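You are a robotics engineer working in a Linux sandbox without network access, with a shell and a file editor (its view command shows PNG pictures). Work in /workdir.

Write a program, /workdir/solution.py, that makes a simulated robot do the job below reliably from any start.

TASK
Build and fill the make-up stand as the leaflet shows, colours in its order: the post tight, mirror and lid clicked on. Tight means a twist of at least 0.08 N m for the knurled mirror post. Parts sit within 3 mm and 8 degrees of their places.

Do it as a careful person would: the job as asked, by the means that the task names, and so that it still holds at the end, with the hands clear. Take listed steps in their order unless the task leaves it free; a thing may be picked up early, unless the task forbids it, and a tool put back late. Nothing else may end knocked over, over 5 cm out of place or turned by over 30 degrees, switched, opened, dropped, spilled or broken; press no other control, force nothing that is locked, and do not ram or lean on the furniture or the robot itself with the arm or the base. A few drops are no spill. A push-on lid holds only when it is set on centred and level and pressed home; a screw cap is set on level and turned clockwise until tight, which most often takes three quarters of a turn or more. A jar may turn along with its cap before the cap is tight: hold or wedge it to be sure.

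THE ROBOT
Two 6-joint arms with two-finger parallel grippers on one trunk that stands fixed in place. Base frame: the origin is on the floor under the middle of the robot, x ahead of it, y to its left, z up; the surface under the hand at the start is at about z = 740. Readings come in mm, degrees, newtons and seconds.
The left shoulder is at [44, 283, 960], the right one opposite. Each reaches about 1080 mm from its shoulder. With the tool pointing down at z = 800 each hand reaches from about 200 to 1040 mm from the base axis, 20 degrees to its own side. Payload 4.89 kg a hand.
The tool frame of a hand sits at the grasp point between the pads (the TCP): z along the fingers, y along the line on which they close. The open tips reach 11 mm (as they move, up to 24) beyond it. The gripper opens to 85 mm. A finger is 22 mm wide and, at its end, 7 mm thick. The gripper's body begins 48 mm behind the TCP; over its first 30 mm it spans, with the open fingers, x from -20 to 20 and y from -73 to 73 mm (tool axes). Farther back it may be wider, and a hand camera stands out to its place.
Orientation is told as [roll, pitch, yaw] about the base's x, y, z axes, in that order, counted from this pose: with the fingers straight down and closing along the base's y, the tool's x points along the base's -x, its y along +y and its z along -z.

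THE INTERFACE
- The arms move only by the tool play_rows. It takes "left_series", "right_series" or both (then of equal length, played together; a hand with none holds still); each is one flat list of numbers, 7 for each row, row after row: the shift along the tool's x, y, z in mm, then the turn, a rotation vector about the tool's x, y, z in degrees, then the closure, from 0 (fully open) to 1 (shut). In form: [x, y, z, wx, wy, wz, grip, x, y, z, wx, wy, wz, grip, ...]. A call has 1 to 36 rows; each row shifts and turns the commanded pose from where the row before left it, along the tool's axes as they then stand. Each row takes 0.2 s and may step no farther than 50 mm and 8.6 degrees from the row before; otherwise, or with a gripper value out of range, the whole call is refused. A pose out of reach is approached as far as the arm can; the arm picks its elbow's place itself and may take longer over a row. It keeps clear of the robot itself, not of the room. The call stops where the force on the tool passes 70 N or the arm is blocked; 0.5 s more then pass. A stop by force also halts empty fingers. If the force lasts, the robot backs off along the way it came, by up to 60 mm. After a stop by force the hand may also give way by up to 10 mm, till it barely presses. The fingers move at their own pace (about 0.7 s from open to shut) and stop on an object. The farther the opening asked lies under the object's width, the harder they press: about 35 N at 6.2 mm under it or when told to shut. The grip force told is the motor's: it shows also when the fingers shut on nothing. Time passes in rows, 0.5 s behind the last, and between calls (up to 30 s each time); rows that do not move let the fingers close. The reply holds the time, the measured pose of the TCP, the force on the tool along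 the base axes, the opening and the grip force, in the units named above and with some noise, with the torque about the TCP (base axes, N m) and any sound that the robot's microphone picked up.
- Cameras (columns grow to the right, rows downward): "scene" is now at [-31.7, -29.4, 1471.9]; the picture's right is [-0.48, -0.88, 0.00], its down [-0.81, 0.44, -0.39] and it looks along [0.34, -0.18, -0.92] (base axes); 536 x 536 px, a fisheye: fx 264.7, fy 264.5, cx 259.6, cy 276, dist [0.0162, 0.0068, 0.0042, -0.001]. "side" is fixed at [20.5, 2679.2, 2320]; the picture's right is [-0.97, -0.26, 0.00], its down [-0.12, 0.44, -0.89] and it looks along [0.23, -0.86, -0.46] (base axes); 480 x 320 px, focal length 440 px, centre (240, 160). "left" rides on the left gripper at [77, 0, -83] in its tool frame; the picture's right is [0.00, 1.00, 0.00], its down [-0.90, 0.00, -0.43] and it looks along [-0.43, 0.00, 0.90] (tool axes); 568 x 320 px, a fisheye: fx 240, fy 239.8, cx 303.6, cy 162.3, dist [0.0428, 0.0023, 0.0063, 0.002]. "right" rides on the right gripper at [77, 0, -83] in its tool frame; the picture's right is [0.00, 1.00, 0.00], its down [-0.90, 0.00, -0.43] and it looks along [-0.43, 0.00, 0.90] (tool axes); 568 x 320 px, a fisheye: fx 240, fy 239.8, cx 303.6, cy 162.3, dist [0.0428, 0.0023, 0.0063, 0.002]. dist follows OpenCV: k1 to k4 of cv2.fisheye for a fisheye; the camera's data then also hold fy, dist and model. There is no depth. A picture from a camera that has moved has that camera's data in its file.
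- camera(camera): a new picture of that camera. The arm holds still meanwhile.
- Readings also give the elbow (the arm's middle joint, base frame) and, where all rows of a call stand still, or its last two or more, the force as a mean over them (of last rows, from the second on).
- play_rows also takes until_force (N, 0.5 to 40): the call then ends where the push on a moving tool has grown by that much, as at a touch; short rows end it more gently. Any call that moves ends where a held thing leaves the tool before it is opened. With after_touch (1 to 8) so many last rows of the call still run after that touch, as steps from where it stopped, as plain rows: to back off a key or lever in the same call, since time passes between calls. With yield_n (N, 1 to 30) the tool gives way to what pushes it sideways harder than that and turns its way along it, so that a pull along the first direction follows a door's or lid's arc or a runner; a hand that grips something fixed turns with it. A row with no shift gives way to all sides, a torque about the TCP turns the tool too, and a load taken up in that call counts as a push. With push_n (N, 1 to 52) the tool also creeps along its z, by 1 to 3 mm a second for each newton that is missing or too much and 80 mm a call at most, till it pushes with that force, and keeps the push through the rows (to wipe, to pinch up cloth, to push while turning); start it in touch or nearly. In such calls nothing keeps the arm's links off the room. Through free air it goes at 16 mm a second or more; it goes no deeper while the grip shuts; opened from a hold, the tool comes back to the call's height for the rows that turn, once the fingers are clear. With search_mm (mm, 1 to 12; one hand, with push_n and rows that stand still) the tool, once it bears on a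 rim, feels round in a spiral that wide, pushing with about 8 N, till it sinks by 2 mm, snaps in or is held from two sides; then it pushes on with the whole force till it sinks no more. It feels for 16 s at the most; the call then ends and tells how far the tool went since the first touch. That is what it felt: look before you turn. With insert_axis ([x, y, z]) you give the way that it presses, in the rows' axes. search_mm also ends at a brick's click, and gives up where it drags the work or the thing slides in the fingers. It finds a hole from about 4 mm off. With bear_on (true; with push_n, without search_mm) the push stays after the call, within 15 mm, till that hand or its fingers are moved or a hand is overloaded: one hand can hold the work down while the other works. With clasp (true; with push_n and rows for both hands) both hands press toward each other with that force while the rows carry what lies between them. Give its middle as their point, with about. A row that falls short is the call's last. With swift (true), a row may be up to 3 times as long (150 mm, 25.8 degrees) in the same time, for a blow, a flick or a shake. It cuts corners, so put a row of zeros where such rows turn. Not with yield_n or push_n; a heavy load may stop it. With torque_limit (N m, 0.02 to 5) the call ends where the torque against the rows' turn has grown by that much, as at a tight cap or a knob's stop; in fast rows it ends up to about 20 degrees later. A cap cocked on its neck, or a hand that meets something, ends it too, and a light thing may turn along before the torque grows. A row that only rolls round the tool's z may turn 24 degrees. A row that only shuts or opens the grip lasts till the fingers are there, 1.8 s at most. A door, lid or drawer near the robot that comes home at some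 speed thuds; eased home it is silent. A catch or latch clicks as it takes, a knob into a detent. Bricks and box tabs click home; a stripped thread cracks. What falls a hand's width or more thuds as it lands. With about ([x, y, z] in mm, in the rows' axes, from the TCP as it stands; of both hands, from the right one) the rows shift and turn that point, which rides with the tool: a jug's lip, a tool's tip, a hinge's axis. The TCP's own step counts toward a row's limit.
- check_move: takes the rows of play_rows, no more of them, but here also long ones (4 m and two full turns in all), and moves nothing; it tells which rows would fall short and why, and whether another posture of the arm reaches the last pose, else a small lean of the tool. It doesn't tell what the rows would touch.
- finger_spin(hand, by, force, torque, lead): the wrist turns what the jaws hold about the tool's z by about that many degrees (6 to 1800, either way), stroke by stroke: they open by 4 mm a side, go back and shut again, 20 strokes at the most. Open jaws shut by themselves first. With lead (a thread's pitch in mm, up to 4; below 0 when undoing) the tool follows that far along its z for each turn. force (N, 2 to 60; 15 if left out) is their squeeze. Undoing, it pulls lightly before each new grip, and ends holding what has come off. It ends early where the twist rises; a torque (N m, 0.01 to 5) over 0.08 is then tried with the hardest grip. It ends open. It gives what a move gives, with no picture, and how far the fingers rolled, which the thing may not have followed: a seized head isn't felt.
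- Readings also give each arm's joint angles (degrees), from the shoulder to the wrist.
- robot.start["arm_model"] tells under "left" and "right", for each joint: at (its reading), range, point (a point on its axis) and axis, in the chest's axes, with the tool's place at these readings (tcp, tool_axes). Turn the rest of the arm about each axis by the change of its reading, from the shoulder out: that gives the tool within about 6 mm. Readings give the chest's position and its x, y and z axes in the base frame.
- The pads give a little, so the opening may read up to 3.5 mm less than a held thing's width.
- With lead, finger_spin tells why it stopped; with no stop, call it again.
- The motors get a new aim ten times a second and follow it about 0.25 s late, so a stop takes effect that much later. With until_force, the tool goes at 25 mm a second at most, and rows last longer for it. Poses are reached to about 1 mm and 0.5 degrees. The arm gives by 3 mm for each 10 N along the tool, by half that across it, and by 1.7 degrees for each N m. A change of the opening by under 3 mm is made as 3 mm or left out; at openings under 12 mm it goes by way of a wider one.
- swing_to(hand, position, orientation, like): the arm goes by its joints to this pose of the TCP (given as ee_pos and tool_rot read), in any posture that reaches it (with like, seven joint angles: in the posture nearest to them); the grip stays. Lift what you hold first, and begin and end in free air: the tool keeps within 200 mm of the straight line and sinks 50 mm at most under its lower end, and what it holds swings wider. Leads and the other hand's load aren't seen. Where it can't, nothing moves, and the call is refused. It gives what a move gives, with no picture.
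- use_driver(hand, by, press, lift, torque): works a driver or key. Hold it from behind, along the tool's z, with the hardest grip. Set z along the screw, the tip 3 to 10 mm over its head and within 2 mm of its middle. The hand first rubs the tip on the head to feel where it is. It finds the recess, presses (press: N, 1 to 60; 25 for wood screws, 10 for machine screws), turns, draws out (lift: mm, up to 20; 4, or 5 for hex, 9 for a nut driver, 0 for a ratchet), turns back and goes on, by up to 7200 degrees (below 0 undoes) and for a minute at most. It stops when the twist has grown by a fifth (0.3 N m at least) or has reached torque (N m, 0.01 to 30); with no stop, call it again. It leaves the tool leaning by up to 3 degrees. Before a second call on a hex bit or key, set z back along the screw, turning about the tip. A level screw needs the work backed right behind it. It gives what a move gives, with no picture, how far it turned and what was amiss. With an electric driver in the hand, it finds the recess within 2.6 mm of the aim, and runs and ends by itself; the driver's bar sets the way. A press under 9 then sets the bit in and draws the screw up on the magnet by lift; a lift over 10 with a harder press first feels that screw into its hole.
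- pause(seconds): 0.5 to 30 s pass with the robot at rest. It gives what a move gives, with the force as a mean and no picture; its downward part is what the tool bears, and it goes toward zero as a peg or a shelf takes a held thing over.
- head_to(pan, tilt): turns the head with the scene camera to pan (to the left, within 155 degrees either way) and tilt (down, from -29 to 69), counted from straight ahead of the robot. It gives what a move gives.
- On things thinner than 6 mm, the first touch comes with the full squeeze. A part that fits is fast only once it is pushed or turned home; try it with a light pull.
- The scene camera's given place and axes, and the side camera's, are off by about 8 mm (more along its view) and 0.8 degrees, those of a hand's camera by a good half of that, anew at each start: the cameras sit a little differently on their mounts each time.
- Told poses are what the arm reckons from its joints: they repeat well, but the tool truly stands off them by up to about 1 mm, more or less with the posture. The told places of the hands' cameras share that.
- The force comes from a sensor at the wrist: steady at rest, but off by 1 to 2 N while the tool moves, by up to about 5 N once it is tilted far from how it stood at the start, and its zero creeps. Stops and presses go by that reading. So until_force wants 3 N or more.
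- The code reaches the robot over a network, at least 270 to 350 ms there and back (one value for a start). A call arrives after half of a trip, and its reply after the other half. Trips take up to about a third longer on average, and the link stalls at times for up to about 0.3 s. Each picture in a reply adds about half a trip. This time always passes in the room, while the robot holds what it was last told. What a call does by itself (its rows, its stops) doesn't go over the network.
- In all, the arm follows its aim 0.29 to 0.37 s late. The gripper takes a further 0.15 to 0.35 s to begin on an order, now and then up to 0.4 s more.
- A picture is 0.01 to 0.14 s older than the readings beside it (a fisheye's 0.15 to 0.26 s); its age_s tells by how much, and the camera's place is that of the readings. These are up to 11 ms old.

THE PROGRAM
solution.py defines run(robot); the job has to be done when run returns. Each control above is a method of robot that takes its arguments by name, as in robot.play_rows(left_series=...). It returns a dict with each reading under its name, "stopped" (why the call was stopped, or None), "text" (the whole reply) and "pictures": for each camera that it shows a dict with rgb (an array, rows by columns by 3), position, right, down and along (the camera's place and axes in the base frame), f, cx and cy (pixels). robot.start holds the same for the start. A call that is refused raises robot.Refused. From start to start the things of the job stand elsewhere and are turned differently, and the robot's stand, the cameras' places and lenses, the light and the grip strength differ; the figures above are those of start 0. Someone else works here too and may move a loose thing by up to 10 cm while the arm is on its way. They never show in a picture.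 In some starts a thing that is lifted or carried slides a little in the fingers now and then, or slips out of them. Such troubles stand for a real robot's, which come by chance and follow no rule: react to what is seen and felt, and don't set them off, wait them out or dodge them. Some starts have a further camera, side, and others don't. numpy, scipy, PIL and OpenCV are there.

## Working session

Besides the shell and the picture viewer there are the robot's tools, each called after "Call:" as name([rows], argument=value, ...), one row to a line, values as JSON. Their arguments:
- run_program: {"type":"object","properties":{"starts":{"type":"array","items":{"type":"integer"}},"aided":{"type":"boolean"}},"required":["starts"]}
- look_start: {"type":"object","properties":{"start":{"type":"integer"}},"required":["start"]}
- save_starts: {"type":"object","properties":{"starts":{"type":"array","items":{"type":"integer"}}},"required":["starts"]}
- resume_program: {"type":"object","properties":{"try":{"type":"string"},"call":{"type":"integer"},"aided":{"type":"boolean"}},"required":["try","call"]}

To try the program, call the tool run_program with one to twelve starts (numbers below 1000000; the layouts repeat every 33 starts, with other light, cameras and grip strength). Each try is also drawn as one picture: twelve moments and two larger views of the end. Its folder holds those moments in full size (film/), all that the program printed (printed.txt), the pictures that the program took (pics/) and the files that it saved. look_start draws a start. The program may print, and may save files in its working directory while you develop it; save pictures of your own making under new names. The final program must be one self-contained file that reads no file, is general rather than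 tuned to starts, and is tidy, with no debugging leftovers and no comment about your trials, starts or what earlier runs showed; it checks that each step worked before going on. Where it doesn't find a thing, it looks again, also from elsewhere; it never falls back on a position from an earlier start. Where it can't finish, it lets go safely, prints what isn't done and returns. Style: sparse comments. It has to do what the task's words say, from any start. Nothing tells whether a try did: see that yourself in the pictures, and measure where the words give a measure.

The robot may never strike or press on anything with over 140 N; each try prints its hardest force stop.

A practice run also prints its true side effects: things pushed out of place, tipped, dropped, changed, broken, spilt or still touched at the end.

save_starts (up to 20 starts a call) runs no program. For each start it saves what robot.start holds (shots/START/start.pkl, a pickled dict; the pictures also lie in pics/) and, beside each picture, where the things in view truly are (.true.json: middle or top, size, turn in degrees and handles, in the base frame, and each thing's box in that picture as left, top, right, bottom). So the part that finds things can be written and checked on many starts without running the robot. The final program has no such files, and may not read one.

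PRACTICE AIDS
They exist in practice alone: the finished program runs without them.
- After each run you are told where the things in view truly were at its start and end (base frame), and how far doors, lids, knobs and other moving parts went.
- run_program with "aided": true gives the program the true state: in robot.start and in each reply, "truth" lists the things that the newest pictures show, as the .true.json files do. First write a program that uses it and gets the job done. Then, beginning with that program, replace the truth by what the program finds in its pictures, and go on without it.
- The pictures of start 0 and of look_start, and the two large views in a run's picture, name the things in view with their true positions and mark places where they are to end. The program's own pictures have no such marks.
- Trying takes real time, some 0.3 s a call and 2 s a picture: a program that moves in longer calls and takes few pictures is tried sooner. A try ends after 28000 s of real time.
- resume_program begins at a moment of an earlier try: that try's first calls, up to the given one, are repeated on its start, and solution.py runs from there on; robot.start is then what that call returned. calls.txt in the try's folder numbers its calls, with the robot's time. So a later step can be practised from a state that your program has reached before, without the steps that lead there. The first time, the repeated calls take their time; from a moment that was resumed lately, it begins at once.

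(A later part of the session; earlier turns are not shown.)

```bash
cd /workdir; cat src/c_find.py src/d_arm.py
```

```text
# ---------------------------------------------------------------- finding things

# The tilts in which each kind of thing comes to rest.
RESTS = {"base": (0,), "rack": (0,), "divider": (90, -90, 0), "post": (98, 0), "mirror": (88, -88),
         "cup": (0, 90, 180), "pot": (0, 90, 180), "lid": (0, 180, 135), "polish": (0, 90), "lipstick": (0, 90, 180)}


def kind(thing):
    return thing.name.split()[-1]


class Floor:
    """Heights of the table and of what stands on it."""
    CORNER, CELL = np.array([400, -800]), 2

    def __init__(self, things):
        self.heights = np.full((450, 800), TABLE)
        for thing in things:
            points = apply(thing.at, thing.shape.skin(1.5)[0])
            np.maximum.at(self.heights, self.cells(points), points[:, 2])
        self.heights = cv2.erode(self.heights, np.ones((2, 2)))

    def cells(self, points):
        index = np.clip((points[..., :2] - self.CORNER) // self.CELL, 0, np.array(self.heights.shape) - 1).astype(int)
        return index[..., 0], index[..., 1]

    def settle(self, points, poses):
        points = apply(poses, points)
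        return shifted(poses, (self.heights[self.cells(points)] - points[..., 2]).max(-1)[..., None] * Z)


def evidence(view, colours, others):
    """Per colour, how each pixel speaks for it: +1 for, -1 against, 0 where it is hidden or accounted for."""
    covered = {}
    for other in others:
        for colour, points in other.shape.hulls:
            hull = cv2.convexHull(np.rint(view.project(apply(other.at, points))).astype(np.int32))
            cv2.fillConvexPoly(covered.setdefault(colour, np.zeros(view.raw.shape[:2], np.uint8)), hull, 1)
    known = view.hidden.astype(np.float32)
    for colour, mask in covered.items():
        known = np.maximum(known, view.likeness[colour] / np.float32(255) * cv2.dilate(mask, np.ones((5, 5))))
    return (view.likeness[colours] / np.float32(127.5) - 1) * (1 - known) ** 2


class Table:
    """The part of the table top on which things can stand."""
    BACK = 1110

    def __init__(self, views):
        xs, ys = np.arange(400, 950, 5.0), np.arange(-900, 900, 5.0)
        cells = np.stack(np.meshgrid(xs, ys, TABLE, indexing="ij"), -1)[:, :, 0]
        votes, count = np.zeros(cells.shape[:2]), np.full(cells.shape[:2], 0.01)
        for view in views:
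            pixels = view.project(cells)
            u, v = np.moveaxis(np.clip(np.rint(pixels), 0, view.limit).astype(int), -1, 0)
            rgb = view.sample(pixels)
            votes += (np.ptp(rgb, axis=-1) < 0.07) * np.minimum(rgb.min(-1), 1) ** 2 * ~view.hidden[v, u]
            count += ~view.hidden[v, u]

        def rise(profile):
            return np.convolve(np.pad(profile, 8, "edge"), np.repeat([1, -1], 8), "valid")[:-1]
        plain = votes / count
        self.front = xs[rise(plain[:, np.abs(ys) < 450].mean(1))[:60].argmax()]
        across = rise(plain[xs > self.front + 20].mean(0))
        self.right, self.left = ys[(across * (ys < -400)).argmax()], ys[(across * (ys > 400)).argmin()]

    def margin(self, points):
        x, y = points[..., 0], points[..., 1]
        return np.min([x - self.front, self.BACK - x, y - self.right, self.left - y], 0)


def search(thing, views, others, table, tilts, near=None, tumbled=False, count=4):
    """Likely poses of a thing, judged by colour alone; near is a centre and a radius."""
    shape, floor = thing.shape, Floor(others if tumbled else [])
    feet, outward = shape.skin(shape.size / 5)
    bulging = np.flatnonzero((feet * outward).sum(1) > (outward @ feet.T).max(1) - 9)
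    bulging = RANDOM.choice(bulging[np.argsort(np.abs(outward[bulging]).max(1), kind="stable")][:len(bulging) * 2 // 3], 120)
    halo, outward = (feet + (3 + shape.size / 15) * outward)[bulging], outward[bulging]
    points, normals = shape.skin(1.5)
    chosen = RANDOM.choice(len(points), 120)
    points, normals = points[chosen], normals[chosen]
    colours, index = np.unique(shape.colour_at(points - 0.1 * normals), return_inverse=True)
    telling = colours != COLOURS.index("white")
    maps = [evidence(view, [*colours, COLOURS.index("table")], others) for view in views]

    def centres_of(poses):
        return apply(poses, shape.centre[None])[:, 0]

    def astray(places, slack):
        return (table.margin(places) < -slack) | (norm(places[:, :2] - near[0][:2]) > near[1] + slack if near else False)

    def score(poses, n):
        total, weight = np.zeros(len(poses)), np.full(len(poses), n / 10)
        inner, outer = apply(poses, points[:n]), apply(poses, halo[:n])
        for view, votes in zip(views, maps):
            towards = (unit(view.eye - centres_of(poses))[:, None] @ poses[:, :3, :3])[:, 0]
            for places, layer, use in ((inner, index, towards @ normals[:n].T > 0),
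                                       (outer, 0 * index - 1, np.abs(towards @ outward[:n].T) < 0.3)):
                i, j = np.nonzero(use)
                u, v = np.clip(np.rint(view.project(places[i, j])), 0, view.limit).astype(int).T
                vote = votes[layer[j], v, u]
                total += np.bincount(i, vote, len(poses))
                weight += np.bincount(i, 0.2 + 0.8 * (np.abs(vote) > 0.05), len(poses))
        return total / weight - astray(centres_of(poses), 10)

    def leaders(poses, scores, number):
        order = np.argsort(-scores)[:4 * number]
        centres = centres_of(poses[order])
        rivals = np.tril(norm(centres[:, None] - centres) < shape.size, -1).sum(1)
        return order[np.argsort(0.25 * rivals / number - scores[order])[:number]]

    global SCORE; SCORE = score  #D
    seeds = []
    for view, votes in zip(views, maps):
        c, v, u = np.nonzero([cv2.blur(vote, (3, 3)) * use > 0.3 for vote, use in zip(votes, telling)])
        rays = view.rays(np.c_[u, v])
        spots = view.eye + rays * ((TABLE + 20 - view.eye[2]) / np.minimum(rays[:, 2], -1e-3))[:, None]
        keep = ~astray(spots, 40)
        crowd = np.unique(spots[keep, :2] // (2 * shape.size), axis=0, return_inverse=True, return_counts=True)
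        if keep.any():
            chance = np.minimum(crowd[2], 30)[crowd[1]] / crowd[2][crowd[1]]
            pick = RANDOM.choice(np.flatnonzero(keep), (6000 if tumbled else 2400) // len(views), p=chance / chance.sum())
            anchors = points[(RANDOM.random((len(pick), len(points))) * (index == c[pick, None])).argmax(1)]
            axes = rot(RANDOM.uniform(0, 360, (len(pick), 1)) * Z) @ rot(RANDOM.choice(tilts, (len(pick), 1)) * X)
            if tumbled:
                axes = axes @ rot(RANDOM.normal(0, 25, (len(pick), 3)) * RANDOM.integers(0, 2, (len(pick), 1)))
            poses, offsets = pose((0, 0, 0), axes), (axes @ anchors[..., None])[..., 0]
            for _ in range(2):
                height = floor.settle(feet, poses)[:, 2, 3] + offsets[:, 2]
                poses = pose(view.eye + rays[pick] * ((height - view.eye[2]) / rays[pick, 2])[:, None] - offsets, axes)
            seeds.append(floor.settle(feet, poses))
    if not seeds:
        return []
    poses = np.concatenate(seeds)
    poses = poses[leaders(poses, score(poses, 30), len(poses) // 12)]
    scores = score(poses, 120)
    for size, keep in zip(np.geomspace(1, 0.15, 11), np.array([40, 30, 20, 20, 12, 12, 12, 8, 8, 8, 8]) * (1 + 3 * tumbled)):
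        best = leaders(poses, scores, keep)
        poses, scores = poses[best], scores[best]
        tries = np.repeat(poses, 5, 0)
        axes = rot(RANDOM.normal(0, 18 * size, (len(tries), 3)) * (0.5 * tumbled, 0.5 * tumbled, 1)) @ tries[:, :3, :3]
        moves = RANDOM.normal(0, size * (4 + shape.size / 12), (len(tries), 3))
        tries = floor.settle(feet, pose(centres_of(tries) + moves - axes @ shape.centre, axes))
        gains = score(tries, 120).reshape(-1, 5)
        better = gains.max(1) > scores
        poses[better] = tries.reshape(-1, 5, 4, 4)[np.arange(len(poses)), gains.argmax(1)][better]
        scores = np.maximum(scores, gains.max(1))
    found = []
    for i in np.argsort(-scores):
        spread = apply(poses[i], points)
        if len(found) < count and all(shape.distance(apply(inv(other), spread)).max() > 5 for _, other in found):
            found.append((scores[i], poses[i]))
    return found


RACK_PLACES = {"long divider": standing(0, 65, 0, 8), "first short divider": standing(-40, 20, 0, 8),
               "second short divider": standing(-40, -25, 0, 8), "third short divider": standing(-40, -68, 0, 8),
               "mirror": standing(55, -30, 90, 8)}


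class World:
    """What is known of the things. A thing that sits in the rack or the base moves with it."""

    def __init__(self):
        self.table, self.fixtures = None, []
        names = [name for name in SHAPES if name != "short divider"] + [n for n in RACK_PLACES if "short" in n]
        self.things = {name: Thing(name, SHAPES["short divider" if "short" in name else name]) for name in names}
        self.base, self.rack = self.things["base"], self.things["rack"]
        self.carrier = {self.things[name]: self.rack for name in RACK_PLACES}

    def scene(self, *without):
        return [thing for thing in self.things.values() if thing.at is not None and thing not in without]

    def group(self, thing):
        return [thing] + [rider for rider, carrier in self.carrier.items() if carrier is thing]

    def put(self, thing, at):
        for rider in self.group(thing)[1:]:
            rider.at = at @ (RACK_PLACES[rider.name] if rider.at is None else inv(thing.at) @ rider.at)
        thing.at = at

    def freedom(self, thing, slack=FLAT):
        return self.group(thing), pose(thing.centre), slack

    def refine(self, thing, views, slack=FLAT, reaches=(6, 4, 2, 2)):
        fit(views, self.scene(), [self.freedom(thing, slack)], reaches)
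        return support(views, self.scene(), self.group(thing))

    def locate(self, thing, views, tilts=None, near=None, tumbled=False):
        """Searches the pictures for a thing and gives how well its best pose suits them, from 0 to 1."""
        group, before, rated = self.group(thing), thing.at, []
        found = search(thing, views, self.scene(*group), self.table, tilts or RESTS[kind(thing)], near, tumbled)
        if thing in (self.base, self.rack):
            found = [(score, at @ pose(axes=rot(turn * Z))) for i, (score, at) in enumerate(found)
                     if all(norm(at[:3, 3] - other[:3, 3]) > 60 for _, other in found[:i])
                     for turn in range(0, 360, 90 if thing is self.rack else 180)]
        for colour_score, at in found:
            if colour_score > 0.7 * found[0][0] > 0:
                self.put(thing, at)
                reaches = (12, 8, 5, 3, 2) if thing in (self.base, self.rack) else (6, 4, 2, 2)
                edge_score = self.refine(thing, views, FREE if tumbled else FLAT, reaches)
                rated.append((edge_score * min(1, colour_score / 0.35), thing.at))
        rating, at = max(rated, key=lambda pair: pair[0], default=(0, before))
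        if at is not None:
            self.put(thing, at)
        log("locate", thing.name, [round(float(f[0]), 2) for f in found], [round(float(r[0]), 2) for r in rated], None if at is None else at[:3, 3].round())  #D
        return rating

    def calibrate(self, views, reaches):
        mounts = list({id(view.mount): view.mount for view in views}.values())
        fit(views, self.scene(), [self.freedom(t) for t in self.scene(*self.carrier)], reaches, mounts)

    def read_leaflet(self, views):
        """Reads the colour order of both rows off the leaflet's plan, and notes where the leaflet stands."""
        places = np.stack(np.meshgrid(np.arange(930, 1200, 6), np.arange(-500, 400, 6), TABLE), -1).reshape(-1, 3)
        poses = pose(places, rot(-90 * Z) @ rot(60 * X))
        marks = [(x, y, 0) for x in (-56, -30, 0, 30, 56) for y in (20, 47, 74)]
        marks += [(x, y, 0) for x in (-70, 70) for y in (25, 47, 70)] + [(x, y, 0) for x in (-40, 0, 40) for y in (6, 88)]
        marks, brown, count = apply(poses, marks), 0, 0.5
        for view in views:
            u, v = np.moveaxis(np.clip(np.rint(view.project(marks)), 0, view.limit).astype(int), -1, 0)
            count = count + ~view.hidden[v, u]
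            brown = brown + np.clip(view.image[..., 0] - view.image[..., 2], 0, 0.3)[v, u] * ~view.hidden[v, u]
        contrast = (brown / count) @ np.repeat([1 / 15, -1 / 12], [15, 12])
        plan, orders = Thing("plan", PLAN, poses[contrast.argmax()]), {}
        fit(views, self.scene() + [plan], [([plan], pose(plan.centre), (20, 20, 2, 0.1, 1, 5))], (6, 4, 2, 2))
        log("leaflet", contrast.max(), plan.at[:3, 3].round(), round(yaw_of(plan.at)), support(views, self.scene() + [plan], [plan]))  #D
        for row, y in ROWS.items():
            spots = apply(plan.at, [(PLAN_SCALE * x, 47 + PLAN_SCALE * y, 0) for x in COLUMNS])
            seen = np.zeros((4, 3))
            for view in views:
                pixels = view.project(spots)
                clear = view.inside(pixels) & (cast(self.scene() + [view.hand], view.eye, unit(spots - view.eye))[0]
                                               > norm(spots - view.eye) - 5)
                seen += unit(view.sample(pixels)) * (clear / norm(spots - view.eye) ** 4)[:, None]
            misfit = {order: norm(unit(seen) - unit(np.array([PALETTE[hue] for hue in order]))).sum()
                      for order in itertools.permutations(HUES)}
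            orders[row] = min(misfit, key=misfit.get)
            log("leaflet", row, orders[row], np.sort(list(misfit.values()))[:2].round(2))  #D
            if misfit[orders[row]] > 0.8:
                raise Trouble("the leaflet can't be read")
        self.fixtures = [Thing("leaflet", LEAFLET, plan.at), Thing("carton", CARTON, standing(Table.BACK + 5, 0))]
        return orders


# ---------------------------------------------------------------- arms

LIMITS = np.array([(-170, 170), (-95, 112), (2, 164), (-66, 273), (15, 165), (-171, 171)])


def tool_pose(position, yaw=0.0, pitch=0.0):
    return pose(position, rot(yaw * Z) @ rot(pitch * Y) @ DOWN)


def backwards(tools):
    """The way on which a hand comes and goes: as near to straight up as the pads allow."""
    return unit(Z - tools[..., :3, 1] * tools[..., 2, 1, None])


@functools.cache
def hand_points(width):
    """Points on the gripper, each with the radius that it stands for."""
    shape, tip = hand_shape(width), tip_reach(width)
    fine, coarse = shape.skin(4)[0], shape.skin(14)[0]
    fine, coarse = fine[fine[:, 2] > tip - 25], coarse[coarse[:, 2] <= tip - 25]
    return np.vstack([fine, coarse]), np.r_[np.zeros(len(fine)), np.minimum((tip - 25 - coarse[:, 2]) / 6 + 1, 7)]


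def clearance(points, radii, things, cap=25.0):
    """For each set of points, its least distance from the table and the things."""
    least = np.minimum((points[..., 2] - radii).min(-1) - TABLE, cap)
    sets, radii = np.repeat(np.arange(len(points)), len(radii)), np.tile(radii, len(points))
    points = points.reshape(-1, 3)
    for thing in things:
        half = np.abs(thing.at[:3, :3]) @ (thing.shape.high - thing.shape.low) / 2 + cap
        near = np.flatnonzero(np.abs(points[:, 1] - thing.centre[1]) < half[1] + radii)
        near = near[(np.abs(points[near] - thing.centre) < half + radii[near, None]).all(1)]
        for chunk in np.array_split(near, len(near) // 20000 + 1):
            np.minimum.at(least, sets[chunk], thing.distance(points[chunk]) - radii[chunk])
    return least


class Arm:
    def __init__(self, robot, side, world):
        self.robot, self.side, self.world, self.reading = robot, side, world, robot.start
        self.shoulder = np.array([60, 420 * SIDES[side], 960])
        self.aim, self.opening, self.mount = self.at, min(85.0, self.width), np.eye(4)
        self.rest = tool_pose((450, 520 * SIDES[side], 1050))
        self.held = self.grasp = self.other = None
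        self.heard = ""

    @property
    def at(self):
        turn = Rotation.from_euler("xyz", self.reading[self.side + "_tool_rot"], degrees=True)
        return pose(self.reading[self.side + "_ee_pos"], turn.as_matrix() @ DOWN)

    @property
    def width(self):
        return float(np.clip(self.reading[self.side + "_width"], 0, 85))

    @property
    def hand(self):
        return Thing("hand", hand_shape(round(self.width)), self.at)

    @property  #D
    def force(self):  #D
        return np.array(self.reading[self.side + "_force"])  #D
  #D
    def bearing(self):
        """The upward force on the hand at rest."""
        self.play(np.array([self.aim] * 3))
        return self.reading[self.side + "_mean force"][2]

    def posture(self, tools):
        """Joint angles, the reach to spare, and points along the wrist and forearm."""
        s, wrist = SIDES[self.side], tools[:, :3, 3] - 242 * tools[:, :3, 2] - self.shoulder
        heading = np.arctan2(wrist[:, 1], wrist[:, 0]) + s * np.arcsin(np.minimum(134 / norm(wrist[:, :2]), 1))
        plane = rot(np.degrees(heading)[:, None] * Z)
        local = np.swapaxes(plane, 1, 2) @ tools[:, :3, :3] @ np.array([[-1, 0, 0], [0, 0, -s], [0, -s, 0]])
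        lean, roll = np.arctan2(s * local[:, 0, 1], s * local[:, 2, 1]), np.arctan2(s * local[:, 1, 0], -s * local[:, 1, 2])
        out, across = plane[:, :, 0], plane[:, :, 1]
        knuckle = wrist - 100 * (np.cos(lean)[:, None] * out - np.sin(lean)[:, None] * Z)
        x, z = (knuckle * out).sum(1), knuckle[:, 2]
        bend = np.arccos(np.clip((x * x + z * z - 425 ** 2 - 392 ** 2) / (2 * 425 * 392), -1, 1))
        lift = np.arctan2(x, z) - np.arctan2(392 * np.sin(bend), 425 + 392 * np.cos(bend))
        joints = np.degrees(np.c_[heading, lift, bend, lift + bend - lean, np.arccos(np.clip(local[:, 1, 1], -1, 1)), roll])
        end, elbow = x[:, None] * out + z[:, None] * Z, 425 * (np.sin(lift)[:, None] * out + np.cos(lift)[:, None] * Z)
        links = [wrist + 70 * tools[:, :3, 2], wrist, knuckle, knuckle + 30 * s * -across, (knuckle + end) / 2]
        links += [end + share * (elbow - end) for share in (0, 0.2, 0.4, 0.7)]
        spare = np.where(((joints > LIMITS[:, 0]) & (joints < LIMITS[:, 1])).all(1), 817 - np.hypot(x, z), -99)
        return joints, spare, np.stack(links, 1) + self.shoulder

    def spare(self, tools):
        return self.posture(tools.reshape(-1, 4, 4))[1].reshape(tools.shape[:-2])

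    def body(self, tools, width):
        points, radii = hand_points(round(width))
        links = self.posture(tools)[2]
        return np.hstack([apply(tools, points), links]), np.r_[radii, np.full(links.shape[1], 62.0)]

    def room(self, tools, width, things):
        flat = tools.reshape(-1, 4, 4)
        rooms = [clearance(*self.body(flat[i:i + 200], width), things) for i in range(0, len(flat), 200)]
        return np.concatenate(rooms or [[]]).reshape(tools.shape[:-2])

    def obstacles(self, *without):
        return self.world.scene(self.held, *without) + self.world.fixtures + [self.other.hand]

    def call(self, control, **arguments):
        try:
            self.reading = getattr(self.robot, control)(**arguments)
        except self.robot.Refused as refusal:
            raise Trouble(f"{control} was refused: {refusal}") from None
        if self.reading["stopped"] or control == "finger_spin" or "push_n" in arguments:
            self.aim = self.at
        self.heard += "".join(line for line in self.reading["text"].splitlines() if line.startswith("heard"))
        if self.reading["stopped"] or "heard" in self.reading["text"] or control == "finger_spin" or "push_n" in arguments: log("  ", self.side, self.reading["time_s"], self.at[:3, 3], self.force, self.width, [l[:400] for l in self.reading["text"].split("\n") if not l.startswith(("left", "right", "chest", "head ", "time_s", "truth")) and "as much as was asked" not in l])  #D
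        if self.held:
            self.held.at = self.at @ inv(self.grasp)
            if "left the tool" in (self.reading["stopped"] or "") or self.width < 1.5:
                thing, self.held = self.held, None
                raise Lost(thing, "slipped out of the fingers")
        return self.reading["stopped"]

    def play(self, tools, **options):
        """Runs through the poses, a row each, and tells whether it was stopped."""
        for i in range(0, len(tools), 36):
            chunk = tools[i:i + 36]
            steps = inv(np.array([self.aim, *chunk[:-1]])) @ chunk
            rows = np.c_[steps[:, :3, 3], turn_of(steps[:, :3, :3]), np.full(len(steps), 1 - self.opening / 85)]
            self.aim = chunk[-1]
            if self.call("play_rows", **{self.side + "_series": rows.ravel().tolist()}, **options):
                if "until_force" in options:
                    self.aim[:3, :3] = chunk[-1][:3, :3] if norm(turn_of(steps[0, :3, :3])) < 0.01 else self.aim[:3, :3]
                return True
        return False

    def go(self, tool, step=40, turn_step=8, **options):
        return self.play(between(self.aim, tool, step, turn_step), **options)

    def settle(self, tool):
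        """Goes to a pose nearby, and makes up for what the hand falls short of it."""
        self.go(tool, step=2)
        for _ in range(2):
            miss = (tool - self.at)[:3, 3]
            log("  settle", miss, turn_of(tool[:3, :3] @ self.at[:3, :3].T))  #D
            if norm(miss * (1, 1, 0.6)) > 0.5:
                self.go(shifted(self.aim, 0.7 * miss))

    def follow(self, tools):
        """Runs through poses in free air."""
        stopped = self.play(tools)
        if not stopped and 1.6 < norm((self.at - tools[-1])[:3, 3]) < 15:
            log("  resync", (self.at - tools[-1])[:3, 3])  #D
            self.aim = self.at
            stopped = self.go(tools[-1])
        if stopped or norm((self.at - tools[-1])[:3, 3]) > 4 or norm(turn_of(self.at[:3, :3].T @ tools[-1][:3, :3])) > 2.5:
            log("short", self.side, self.aim[:3, 3], self.at[:3, 3], self.reading["stopped"])  #D
            self.aim = self.at
            raise Trouble(f"the {self.side} arm fell short")

    def back_off(self, distance):
        self.follow(between(self.aim, self.within_reach(shifted(self.aim, distance * backwards(self.aim))), 8, 8))

    def grip(self, opening):
        self.opening = float(np.clip(opening, 0, 85))
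        self.play(self.aim[None].copy())

    def release(self, opening):
        self.held = None
        self.grip(opening)

    def path_room(self, tools):
        room = self.room(tools, max(self.width, self.opening), self.obstacles())
        if self.held:
            points = self.held.shape.skin(5)[0]
            room = np.minimum(room, clearance(apply(tools @ inv(self.grasp), points), np.zeros(len(points)), self.obstacles()))
        return room

    def route(self, target):
        """The lowest clear way to a pose: up, across and down."""
        start, step = self.aim, 25 if self.held else 45
        ends = self.path_room(np.array([start, target]))
        turn = turn_of(target[:3, :3] @ start[:3, :3].T)[2]
        for margin, rise in itertools.product((12, 4), (None, 0, 15, 30, 50, 75, 100, 140, 190)):
            corners = [start, target]
            if rise is not None:
                height = max(start[2, 3], target[2, 3]) + rise
                corners = [self.within_reach(shifted(end, (height - end[2, 3]) * Z)) for end in corners]
            for spin in (turn, turn - 360 * np.sign(turn)):
                unspun = pose(corners[1][:3, 3], rot(-spin * Z) @ corners[1][:3, :3])
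                count = max(len(between(corners[0], unspun, step, 5.5)), int(abs(spin) / 6) + 1)
                share = np.arange(1, count + 1)[:, None] / count
                across = pose(corners[0][:3, 3] + share * (unspun - corners[0])[:3, 3], rot(share * spin * Z) @ corners[0][:3, :3]
                              @ rot(share * turn_of(corners[0][:3, :3].T @ unspun[:3, :3])))
                tools = np.concatenate([between(start, corners[0], 25, 8)[:None if norm((start - corners[0])[:3, 3]) > 0.1 else 0], across,
                                        between(corners[1], target, 20, 8)[:None if norm((target - corners[1])[:3, 3]) > 0.1 else 0]])
                joints, spare, _ = self.posture(np.concatenate([start[None], tools]))
                if spare[2:].min(initial=9) > 1 and np.abs(np.diff(joints[:, 5])).max() < 90:
                    dense = np.concatenate([between(a, b, 14, 8) for a, b in zip([start, *tools], tools)])
                    need = np.min([np.full(len(dense), margin)] + [
                        room - 1.5 + 0.3 * np.maximum(norm((dense - end)[:, :2, 3]) - 5, 0)
                        for room, end in zip(ends, (start, target))], 0)
                    if (self.path_room(dense) >= need).all():
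                        return tools
                    break
        raise NoWay(f"the {self.side} arm finds no clear way")

    def within_reach(self, tool):
        inward = unit((self.shoulder - tool[:3, 3]) * (1, 1, 0))
        options = shifted(tool, np.arange(0, 120, 4)[:, None] * inward)
        return options[np.argmax(self.spare(options) > 3)]

    def move(self, target):
        if not self.other.held:
            self.other.park()
        self.follow(self.route(target))

    def park(self):
        if norm((self.aim - self.rest)[:3, 3]) > 20:
            self.follow(self.route(self.rest))

    def look(self):
        self.play(self.aim[None].copy())
        view = View(self.robot.camera(camera=self.side)["pictures"][self.side], self.mount, self.at, self.width)
        keep(view, self)  #D
        return view
```

```bash
cd /workdir; cat src/e_plan.py src/f_job.py
```

```text
# ---------------------------------------------------------------- planning

Grasp = collections.namedtuple("Grasp", "tool width cost")
Plan = collections.namedtuple("Plan", "cost arm grasp")
ENTER_GAP, LEAVE_GAP, STEEPEST = 14, 7, 77
MEETING = np.array([680, 0, 990])
AROUND = pose(axes=rot(np.arange(0, 360, 15)[:, None] * Z))


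def grasps(width, points, pitches, bites, closings=(Y,), approach=-Z, cost=0.0):
    """The finger tips pass a point by the bite, the tool pitched about the line on which they close."""
    return [Grasp(pose(point, np.c_[np.cross(closing, approach), closing, approach] @ rot(pitch * Y))
                  @ pose((0, 0, bite - tip_reach(width))), width, cost + (max(bites) - bite) / 8)
            for point, closing, bite in itertools.product(points, closings, bites)
            for pitch in sorted({*pitches, *(-p for p in pitches)})]


def divider_grasps(length):
    along = [x for x in (-54, -18, 18, 54) if abs(x) < length / 2]
    return (grasps(4, [(x, 0, 23) for x in along], (0, 15, 30), (9, 4), cost=1)
            + grasps(30, [(x, 0, 15) for x in along], (0, 20), (1,), (Z, -Z), Y, 2))


PITCHES = range(0, 136, 15)
GRASPS = {
    "base": grasps(7, [(x, FRAME_Y + y, 25) for x in COLUMNS for y in (-37.5, 37.5)], (0, 20, 40), (9, 3), (Y, -Y))
    + grasps(7, [(x, y, 25) for x in (-73.5, 73.5) for y in ROWS.values()], (0, 20, 40), (9, 3), (X, -X), cost=0.5),
    "rack": grasps(11, [at[:3, 3] + 3 * Z for name, at in RACK_PLACES.items() if "short" in name], (0,), (1.5,), (Y, -Y)),
    "long divider": grasps(4, [(0, 0, 18)], (0, 15, 30), (9, 6)) + divider_grasps(145),
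    "short divider": divider_grasps(73),
    "post": grasps(17, [(0, 0, 42)], (0, 15, 30, 49, 60, 75, 98, 120), (10, 6, 3, 1)),
    "mirror": grasps(12, [(0, 0, 88)], (0, 15, 30, 45), (9,)) + grasps(18, [(0, 0, 6)], (0, 20), (7, 4), (X, -X), Y, 2),
    "cup": grasps(48, [(0, 0, 66)], PITCHES, (10,)),
    "pot": grasps(48, [(0, 0, 36)], PITCHES, (10,)),
    "lid": grasps(18, [(0, 0, 19)], range(0, 91, 15), (6, 3, 1)) + grasps(48, [(0, 0, 7.5)], range(0, 181, 15), (5,), cost=2),
    "polish": grasps(16, [(0, 0, 56)], PITCHES, (10, 6, 3)),
    "lipstick": grasps(21, [(0, 0, 52)], PITCHES, (10, 5, 1))}


@functools.cache
def grasps_of(thing):
    listed = next(GRASPS[name] for name in GRASPS if thing.name.endswith(name))

    def clear(grasp):
        points, radii = hand_points(round(grasp.width + ENTER_GAP))
        return (thing.shape.distance(apply(grasp.tool, points)) - radii).min() > 0.9
    return list(filter(clear, listed))


def turns_of(thing):
    """The turns that leave a thing looking the same."""
    return AROUND[::{"base": 24, "rack": 24, "divider": 12, "mirror": 12}.get(kind(thing), 1)]


class Seat:
    """A place for a thing, on the table or on an anchor.

    The thing meets the anchor's rim at the height of the entry and, once it is in, bears at the height of the catch."""

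    def __init__(self, offset, anchor=None, entry=0, catch=0):
        self.offset, self.anchor, self.entry, self.catch = offset, anchor, entry, catch

    @property
    def at(self):
        return self.anchor.at @ self.offset if self.anchor else self.offset


def effort(arm, tools, steepest=STEEPEST):
    """A rating of tool poses by tilt, reach and twist of the wrist; infinite where the arm can't work."""
    flat = tools.reshape(-1, 4, 4)
    joints, spare, _ = arm.posture(flat)
    spare = np.minimum(spare, arm.spare(shifted(flat, 45 * Z)))
    tilt, wrist = angle(flat[:, :3, 2], -Z), np.abs(joints[:, 5])
    cost = tilt / 15 + np.maximum(tilt - 50, 0) / 5 + np.maximum(30 - spare, 0) / 15 + wrist / 300 + np.maximum(wrist - 140, 0) / 10
    return np.where((spare > 5) & (tilt < steepest), cost, np.inf).reshape(tools.shape[:-2])


def hold_costs(arm, thing, at, grasp, gap, steepest=STEEPEST):
    """A rating of holding a thing at a pose, for each of its turns, with the room for the hand taken into account."""
    tools, others = at @ turns_of(thing) @ grasp.tool, arm.world.scene(thing) + arm.world.fixtures
    costs = effort(arm, tools, steepest)
    for rise, opening in ((0, 0), (0, gap), (15, gap), (40, gap)):
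        open_to = np.flatnonzero(costs < np.inf)
        room = arm.room(shifted(tools, rise * backwards(tools))[open_to], grasp.width + opening, others)
        costs[open_to] += np.where(room > 0.4, 2 / np.clip(room, 0.4, 12), np.inf)
    return costs


def plan(arms, thing, start, goal, steepest=STEEPEST):
    """The best way for one arm to take a thing from one pose to another, or None."""
    turns, listed, options = turns_of(thing), grasps_of(thing), []
    tools = turns @ np.array([grasp.tool for grasp in listed])[:, None]
    for arm in arms:
        bounds = effort(arm, start @ tools).min(1) + effort(arm, goal @ tools, steepest).min(1)
        options += [(bound + grasp.cost + 1, arm, grasp) for bound, grasp in zip(bounds, listed)]
    best = Plan(np.inf, None, None)
    for bound, arm, grasp in sorted(options, key=lambda option: option[0]):
        if bound >= best.cost:
            break
        taking = hold_costs(arm, thing, start, grasp, ENTER_GAP)
        if taking.min() < best.cost:
            cost = grasp.cost + taking.min() + hold_costs(arm, thing, goal, grasp, LEAVE_GAP, steepest).min()
            if cost < best.cost:
                best = Plan(cost, arm, grasp._replace(tool=turns[taking.argmin()] @ grasp.tool))
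    return best if best.arm else None


def holds(arm, thing, at, gap, steepest=STEEPEST):
    """All ways in which an arm can hold a thing at a pose, the best first."""
    options = []
    for grasp in grasps_of(thing):
        costs = hold_costs(arm, thing, at, grasp, gap, steepest) + grasp.cost
        options += [Plan(costs[i], arm, grasp._replace(tool=turns_of(thing)[i] @ grasp.tool))
                    for i in np.argsort(costs)[:2] if costs[i] < np.inf]
    return sorted(options, key=lambda option: option.cost)


def plan_handover(giver, thing, goal, steepest):
    """How one arm takes a thing, where it holds it out, and how the other takes it over for the goal."""
    taker, turns, best = giver.other, turns_of(thing), (np.inf,)
    rolls = rot(np.array([(0, 0, yaw) for yaw in (0, -25, 25)]))[:, None] @ rot(np.arange(0, 360, 20)[:, None] * Y)
    for give, take in itertools.product(holds(giver, thing, thing.at, ENTER_GAP)[:12],
                                        holds(taker, thing, goal, LEAVE_GAP, steepest)[:30]):
        if give.cost + take.cost + 6 > best[0]:
            continue
        first, seconds = give.grasp.tool, turns[::1 + (len(turns) > 2)] @ take.grasp.tool
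        points, radii = hand_points(round(take.grasp.width + ENTER_GAP))
        shape = hand_shape(round(give.grasp.width + ENTER_GAP))
        for second in seconds[angle(seconds[:, :3, 2], first[:3, 2]) > 55]:
            room = (shape.distance(apply(inv(first) @ second, points)) - radii).min()
            if room < 3:
                continue
            apart = unit(first[:3, 2] - second[:3, 2]) * -SIDES[giver.side]
            aside = unit(np.cross(apart, (0.3, 0.5, 0.8)))
            axes = rolls.reshape(-1, 3, 3) @ np.array([aside, apart, np.cross(aside, apart)])
            meetings = pose(MEETING - axes @ thing.shape.centre, axes)
            costs = give.cost + take.cost + 12 / min(room, 20) + sum(
                effort(arm, meetings @ tool, 110) / 3 for arm, tool in ((giver, first), (taker, second)))
            if costs.min() < best[0]:
                best = costs.min(), give, meetings[costs.argmin()], take._replace(grasp=take.grasp._replace(tool=second))
    return best[1:]


def footprint_gaps(thing, poses, points):
    """How far the points lie from the outline of a thing at each of the poses."""
    local = apply(inv(poses), points)[..., :2] - thing.shape.centre[:2]
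    return norm(np.maximum(np.abs(local) - (thing.shape.high - thing.shape.low)[:2] / 2, 0))


def low_points(thing):
    points = apply(thing.at, thing.shape.skin(12)[0])
    return points[points[:, 2] < TABLE + 130]


def free_spots(world, thing, arms, keep_out=()):
    """Places on the table at which a thing can stand for one of the arms, the best first."""
    spots = np.stack(np.meshgrid(np.arange(560, 1000, 20), np.arange(-560, 561, 20), TABLE), -1).reshape(-1, 3)
    radius = (thing.shape.high - thing.shape.low)[:2].max() / 2
    taken = np.vstack([low_points(other) for other in [*world.scene(thing), *world.fixtures, *keep_out]])
    room = np.minimum(cKDTree(taken[:, :2]).query(spots[:, :2])[0], world.table.margin(spots)) - radius
    tools = np.stack([tool_pose(spots + 50 * Z, yaw, pitch) for yaw in (-45, 0, 45) for pitch in (0, -25)])
    costs = np.min([effort(arm, tools).min(0) for arm in arms], 0) + norm(spots - thing.centre) / 150
    costs += np.where(room > 12, 90 / np.clip(room, 12, 60), np.inf)
    while costs.min() < np.inf:
        spot = spots[costs.argmin()]
        costs[norm(spots - spot) < 50] = np.inf
        yield spot


def resting(thing, spot, yaw, tilt):
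    axes = rot(yaw * Z) @ rot(tilt * X)
    lowest = (thing.shape.skin(1.5)[0] @ axes[2]).min()
    return pose(spot - axes @ thing.shape.centre * (1, 1, 0) - lowest * Z, axes)


def best_site(world, arms, carrier, needs):
    """Where to slide the base or the rack so that the arms can work on it, and what stands in the way.

    Each need is a set of tool poses on the carrier and, for each arm, the price of serving it with that arm."""
    changes = np.stack(np.meshgrid(np.arange(-240, 61, 15), np.arange(-240, 241, 15),
                                   np.arange(-60, 61, 15) * (carrier is world.base)), -1).reshape(-1, 3)
    changes = np.unique(changes, axis=0)
    prices = norm(changes) / 12 + 6 * changes.any(1)
    others = [*world.scene(*world.group(carrier)), *world.fixtures]
    points = [low_points(other) for other in others]
    gaps_now = [footprint_gaps(carrier, carrier.at, part).min(initial=99) for part in points]
    tools, firsts = np.concatenate([need[0] for need in needs]), np.cumsum([0] + [len(need[0]) for need in needs[:-1]])
    best = np.inf, None, []
    for i in np.argsort(prices):
        if prices[i] >= best[0]:
            break
        site = pose(carrier.at[:3, 3] + (*changes[i, :2], 0), rot(changes[i, 2] * Z) @ carrier.at[:3, :3])
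        cost = prices[i] + np.min([np.minimum.reduceat(effort(arm, site @ tools), firsts) + [need[1][arm] for need in needs]
                                   for arm in arms], 0).sum()
        if cost < best[0]:
            way = between(carrier.at, site, 10, 4)
            blockers = [other for other, part, gap in zip(others, points, gaps_now)
                        if footprint_gaps(carrier, way, part).min(initial=99) < min(gap - 0.1, 10)]
            cost += sum(np.inf if other in (world.base, world.rack, *world.carrier, *world.fixtures) else 7 for other in blockers)
            if cost < best[0] and (not changes[i].any() or world.table.margin(apply(site, carrier.shape.skin(60)[0])).min() > 5
                                   and plan(arms, carrier, carrier.at, site)):
                best = cost, site, blockers
    log("site", carrier.name, round(best[0], 1), None if best[1] is None else ((best[1] - carrier.at)[:2, 3], round(yaw_of(best[1] @ inv(carrier.at)))), [b.name for b in best[2]])  #D
    if best[1] is None:
        raise Trouble(f"there is no place within reach for the {carrier.name}")
    return best[1:]


# ---------------------------------------------------------------- the robot's skills

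SURVEY = ((600, 330, 1020, 0, 85), (620, 60, 1020, 0, 55), (790, 150, 980, 90, 85), (830, 400, 980, -90, 30))
IN_HAND = (1.0, 1.5, 0.7, 0.5, 1.0, 0.5)
SETTLED = (2, 2, 1.5, 2, 2, 2)
FOUND, SURE = 0.28, 0.45
MOVED = 7
TWIST, PITCH = 0.14, 1.25


class Worker:
    def __init__(self, robot):
        self.world = World()
        self.arms = [Arm(robot, side, self.world) for side in SIDES]
        self.arms[0].other, self.arms[1].other = self.arms[::-1]

    def holder(self):
        return next((arm for arm in self.arms if arm.held), None)

    def survey(self):
        views = []
        for arm, (x, y, z, yaw, opening) in itertools.product(self.arms, SURVEY):
            arm.opening = opening
            arm.move(tool_pose((x, y * SIDES[arm.side], z), yaw * SIDES[arm.side]))
            views.append(arm.look())
        return views

    def look_round(self, arm, spot, height):
        """Pictures of a spot from three sides."""
        arm.opening, views = arm.opening if arm.held else 85, []
        for yaw in (80, 0, -80):
            tool = tool_pose((*spot[:2], height), yaw + yaw_of(np.c_[spot - arm.shoulder]))
            for rise in (0, 40, 80):
                with contextlib.suppress(NoWay):
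                    arm.move(arm.within_reach(shifted(tool, 15 * tool[:3, 0] + rise * Z)))
                    views.append(arm.look())
                    break
        return views

    def calibrate(self, arm):
        """Measures how the arm's camera sits on its mount, from close views of the base."""
        base = self.world.base
        for _ in range(3):
            views = self.look_round(arm, base.centre, 865)
            if views and max(self.track(view, base) for view in views[::-1][:1] + views[:1]) < MOVED:
                self.world.calibrate(views, (4, 3, 2, 2))
                log("mount", arm.side, arm.mount[:3, 3], turn_of(arm.mount[:3, :3]), base.at[:3, 3])  #D
                return

    def find(self, thing, fallen=False):
        """Looks for a thing round where it was last seen, then over the whole table."""
        world = self.world
        if thing.at is not None:
            spot = thing.centre
            views = self.look_round(self.holder() or self.arms[int(spot[1] < 0)], spot, 930)
            if views and world.locate(thing, views, near=(spot, 220), tumbled=fallen) > FOUND:
                return
        if self.holder() or world.locate(thing, self.survey(), tumbled=fallen) < FOUND:
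            raise Trouble(f"the {thing.name} can't be found")

    def track(self, view, thing):
        """Brings a thing's pose up to date from a close view, and gives how far that moved it."""
        world, before = self.world, thing.centre
        rating = world.refine(thing, [view])
        log("  track", thing.name, round(rating, 2), thing.centre - before)  #D
        if rating < SURE:
            seen = thing.at
            found = world.locate(thing, [view], near=(thing.centre, 130))
            if found < max(rating + 0.08, FOUND):
                world.put(thing, seen)
                if rating < FOUND:
                    self.find(thing)
                    return np.inf
        return norm(thing.centre - before)

    def watch(self, view, thing):
        if self.track(view, self.world.carrier.get(thing, thing)) > MOVED:
            raise Trouble(f"the {thing.name} is not where it was")

    def close_on(self, arm, thing, grasp):
        """Goes the last bit to a grasp and shuts the fingers."""
        tool = thing.at @ grasp.tool
        if arm.go(tool, step=3, until_force=6):
            if norm((arm.at - tool)[:3, 3]) > 4:
                raise Trouble(f"the fingers met something on their way to the {thing.name}")
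            arm.go(shifted(arm.aim, 0.8 * Z))
        arm.grip(grasp.width - 7)
        slip = (inv(tool) @ arm.at)[:3, 3]
        log("  gripped", arm.width, slip, arm.force)  #D
        if not max(grasp.width - 4, 2) < arm.width < grasp.width + 2.5:
            arm.grip(grasp.width + ENTER_GAP)
            raise Trouble(f"the fingers missed the {thing.name}")
        arm.grasp = grasp.tool @ pose(slip * (1, 0, 1))

    def take_hold(self, thing, way):
        arm, tool = way.arm, thing.at @ way.grasp.tool
        tips = apply(tool, (0, 0, tip_reach(way.grasp.width)))[2]
        rise = backwards(tool) * max(35, apply(thing.at, thing.shape.skin(12)[0])[:, 2].max() + 15 - tips)
        arm.opening = way.grasp.width + ENTER_GAP
        log("pick", thing.name, arm.side, round(way.cost, 1), "tilt", round(angle(tool[:3, 2], -Z)), "yaw", round(yaw_of(tool[:3, :3] @ DOWN)), tool[:3, 3])  #D
        arm.move(arm.within_reach(shifted(tool, rise)))
        self.watch(arm.look(), thing)
        arm.go(shifted(thing.at @ way.grasp.tool, 0.8 * rise))
        self.close_on(arm, thing, way.grasp)

    def pick(self, thing, way):
        self.take_hold(thing, way)
        self.world.carrier.pop(thing, None)
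        way.arm.held = thing
        way.arm.back_off(25)

    def slide(self, carrier, site):
        way = plan(self.arms, carrier, carrier.at, site)
        if not way:
            raise Trouble(f"the {carrier.name} can't be taken hold of")
        self.take_hold(carrier, way)
        arm = way.arm
        arm.play(between(carrier.at, site, 5, 2) @ arm.grasp, until_force=20)
        self.world.put(carrier, arm.at @ inv(arm.grasp))
        self.world.put(carrier, standing(*carrier.at[:2, 3], yaw_of(carrier.at)))
        arm.grip(way.grasp.width + ENTER_GAP)
        arm.back_off(60)
        self.track(arm.look(), carrier)

    def hand_over(self, thing, give, meeting, take):
        giver, taker = give.arm, take.arm
        self.pick(thing, give)
        giver.move(meeting @ giver.grasp)
        taker.opening = take.grasp.width + ENTER_GAP
        log("handover", giver.aim[:3, 2], (meeting @ take.grasp.tool)[:3, 2])  #D
        try:
            taker.move(thing.at @ take.grasp.tool @ pose(-55 * Z))
            view, before = taker.look(), thing.at
            fit([view], [thing, giver.hand], [([thing], giver.at, (2, 2, 2, 2, 3, 2))], (7, 5, 3, 2))
            log("  held out", round(support([view], [thing, giver.hand], [thing]), 2), (thing.at - before)[:3, 3], turn_of(thing.at[:3, :3] @ before[:3, :3].T))  #D
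            taker.go(thing.at @ take.grasp.tool @ pose(-40 * Z))
            self.close_on(taker, thing, take.grasp)
        except Trouble:
            taker.go(taker.aim @ pose(-50 * Z), step=10)
            taker.park()
            raise
        giver.release(give.grasp.width + ENTER_GAP)
        taker.held = thing
        giver.go(giver.aim @ pose(-70 * Z), step=10)
        giver.park()

    def sight(self, arm, seat, grasp):
        """Measures the seat and the thing in the hand in one picture."""
        world, thing, view = self.world, arm.held, arm.look()
        if seat.anchor:
            self.watch(view, seat.anchor)
        thing.at, groups = arm.at @ inv(grasp), [([thing], arm.at, IN_HAND)]
        if seat.anchor in world.carrier:
            groups.append(world.freedom(seat.anchor, (1, 1, 0.01, 0.01, 0.01, 0.01)))
        fit([view], world.scene(), groups, (5, 3, 2, 2))
        arm.grasp = inv(thing.at) @ arm.at
        d = inv(arm.grasp) @ grasp; log("  in hand", round(support([view], world.scene(), [thing]), 2), d[:3, 3], turn_of(d[:3, :3]))  #D

    def place(self, arm, seat, steepest=STEEPEST):
        thing, grasp, width = arm.held, arm.grasp, arm.width
        costs = hold_costs(arm, thing, seat.at, Grasp(grasp, width, 0), LEAVE_GAP, steepest)
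        if costs.min() == np.inf:
            raise NoWay(f"the {thing.name} can't be put there as it is held")
        costs += angle((seat.at @ turns_of(thing) @ grasp)[:, :3, 0], arm.aim[:3, 0]) / 400
        turn = turns_of(thing)[costs.argmin()]
        log("place", thing.name, arm.side, round(costs.min(), 1), "yaw", round(yaw_of((seat.at @ turn @ grasp)[:3, :3] @ DOWN)), seat.at[:3, 3])  #D
        arm.move(shifted(seat.at @ turn @ grasp, (seat.entry + 15) * Z))
        self.sight(arm, seat, grasp)
        if seat.anchor:
            arm.go(shifted(seat.at @ turn @ arm.grasp, (seat.entry + 7) * Z), step=3, until_force=5)
            self.sight(arm, seat, grasp)
        if seat.anchor and kind(thing) == "divider":
            self.slot_in(arm, seat.at @ turn, seat.entry)
        else:
            self.lower(arm, seat.at @ turn @ arm.grasp, seat)
        if seat.anchor and kind(thing) == "post":
            self.screw(arm)
        elif seat.catch:
            self.click(arm, seat.at @ turn @ arm.grasp)
        arm.release(width + LEAVE_GAP)
        thing.at = seat.at @ turn
        if seat.anchor:
            self.world.carrier[thing] = self.world.base
        arm.back_off(45)

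    def lower(self, arm, home, seat):
        """Sets the held thing down, and feels for the way in if it lands on a rim."""
        def height():
            log("  lowered", (inv(home) @ arm.at)[:3, 3])  #D
            return (arm.at - home)[2, 3]
        arm.settle(shifted(home, (seat.entry + 4) * Z))
        arm.go(shifted(arm.aim, -(seat.entry + 12) * Z), step=1.2, until_force=4)
        limit = min((seat.entry + seat.catch) / 2, seat.catch + 6) if seat.anchor else np.inf
        if height() > limit:
            arm.play(np.array([arm.aim] * 2), push_n=9, search_mm=4, insert_axis=(-Z @ arm.aim[:3, :3]).tolist())
            if height() > limit:
                raise Trouble(f"the {arm.held.name} does not go in")

    def slot_in(self, arm, goal, entry):
        """Puts a divider in one end first. Each end is wiped to and fro under light pressure till its groove takes it."""
        name, half = arm.held.name, arm.held.shape.high[0]
        end, slope = np.sign(arm.grasp[0, 0]), 6
        phase = np.linspace(0, 2 * np.pi, 17)[1:]

        def tool(first, second, along, across=0.0, yaw=0.0):
            tip = np.degrees((second - first) / (2 * half))
            return goal @ pose((end * along, across, 16 + (first + second) / 2), rot((0, end * tip, yaw))) @ arm.grasp

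        def run(*stations):
            stations = np.array([np.pad(station, (0, 5 - len(station))) for station in stations])
            counts = np.ceil(np.abs(np.diff(stations, axis=0)).max(1) / 1.2).astype(int)
            rows = np.vstack([np.linspace(a, b, n + 1)[1:] for a, b, n in zip(stations, stations[1:], counts)])
            arm.play(np.array([tool(*row) for row in rows]), until_force=16)
            load = arm.bearing() - free
            log("  slot", stations[-1], round(load, 1), (inv(tool(*stations[-1])) @ arm.at)[:3, 3])  #D
            return load < 2

        def wipe(start, first, second, along, stir=0.0):
            for size in (1.8, 3):
                sweep = [(first, second, along + 0.9 * stir * np.cos(2 * t), size * np.sin(t), 0.4 * stir * size * np.sin(3 * t))
                         for t in phase]
                if run(start, (first, second, along), *sweep, (first, second, along)):
                    return first, second, along
                start = first, second, along
            raise Trouble(f"the {name} does not go in")

        top = entry - 16
        station = (top + 2.5, top + 2.5 + slope, -1.2)
        arm.go(tool(*station), step=2)
        free = arm.bearing()
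        if top:
            station = wipe(station, top - 2 - slope / 2, top - 2 + slope / 2, -1.2)
        station = wipe(station, -2, slope - 2, -1.2)
        run(station, (-3.5, 2.5, -1.2), (-3.5, 2.5, 1.8))
        wipe((-3.5, 2.5, 1.8), -3.5, -2, 1.2, 1)
        arm.go(tool(-5, -5, 1.2), step=1.2, until_force=4)
        arm.go(tool(-20, -20, 1.2), step=1.2, until_force=4)
        log("  lowered", (inv(tool(-16, -16, 0)) @ arm.at)[:3, 3])  #D
        if (arm.at - tool(-16, -16, 0))[2, 3] > 2:
            raise Trouble(f"the {name} does not go in")

    def click(self, arm, home):
        """Presses the held thing home, a little harder each time, till it is heard to snap."""
        arm.heard = ""
        for _ in range(9):
            arm.go(shifted(arm.aim, -2 * Z), step=1)
            log("  press", (inv(home) @ arm.at)[:3, 3], arm.force)  #D
            if "snap" in arm.heard or "click" in arm.heard:
                return arm.go(shifted(arm.aim, (arm.at - arm.aim)[2, 3] * Z), step=2)
        raise Trouble(f"the {arm.held.name} does not click on")

    def screw(self, arm):
        arm.held = None
        for _ in range(3):
            arm.call("finger_spin", hand=arm.side, by=1300, force=20, torque=TWIST, lead=PITCH)
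            if "torque asked for" in arm.reading["text"]:
                return
        raise Trouble("the post does not get tight")
```

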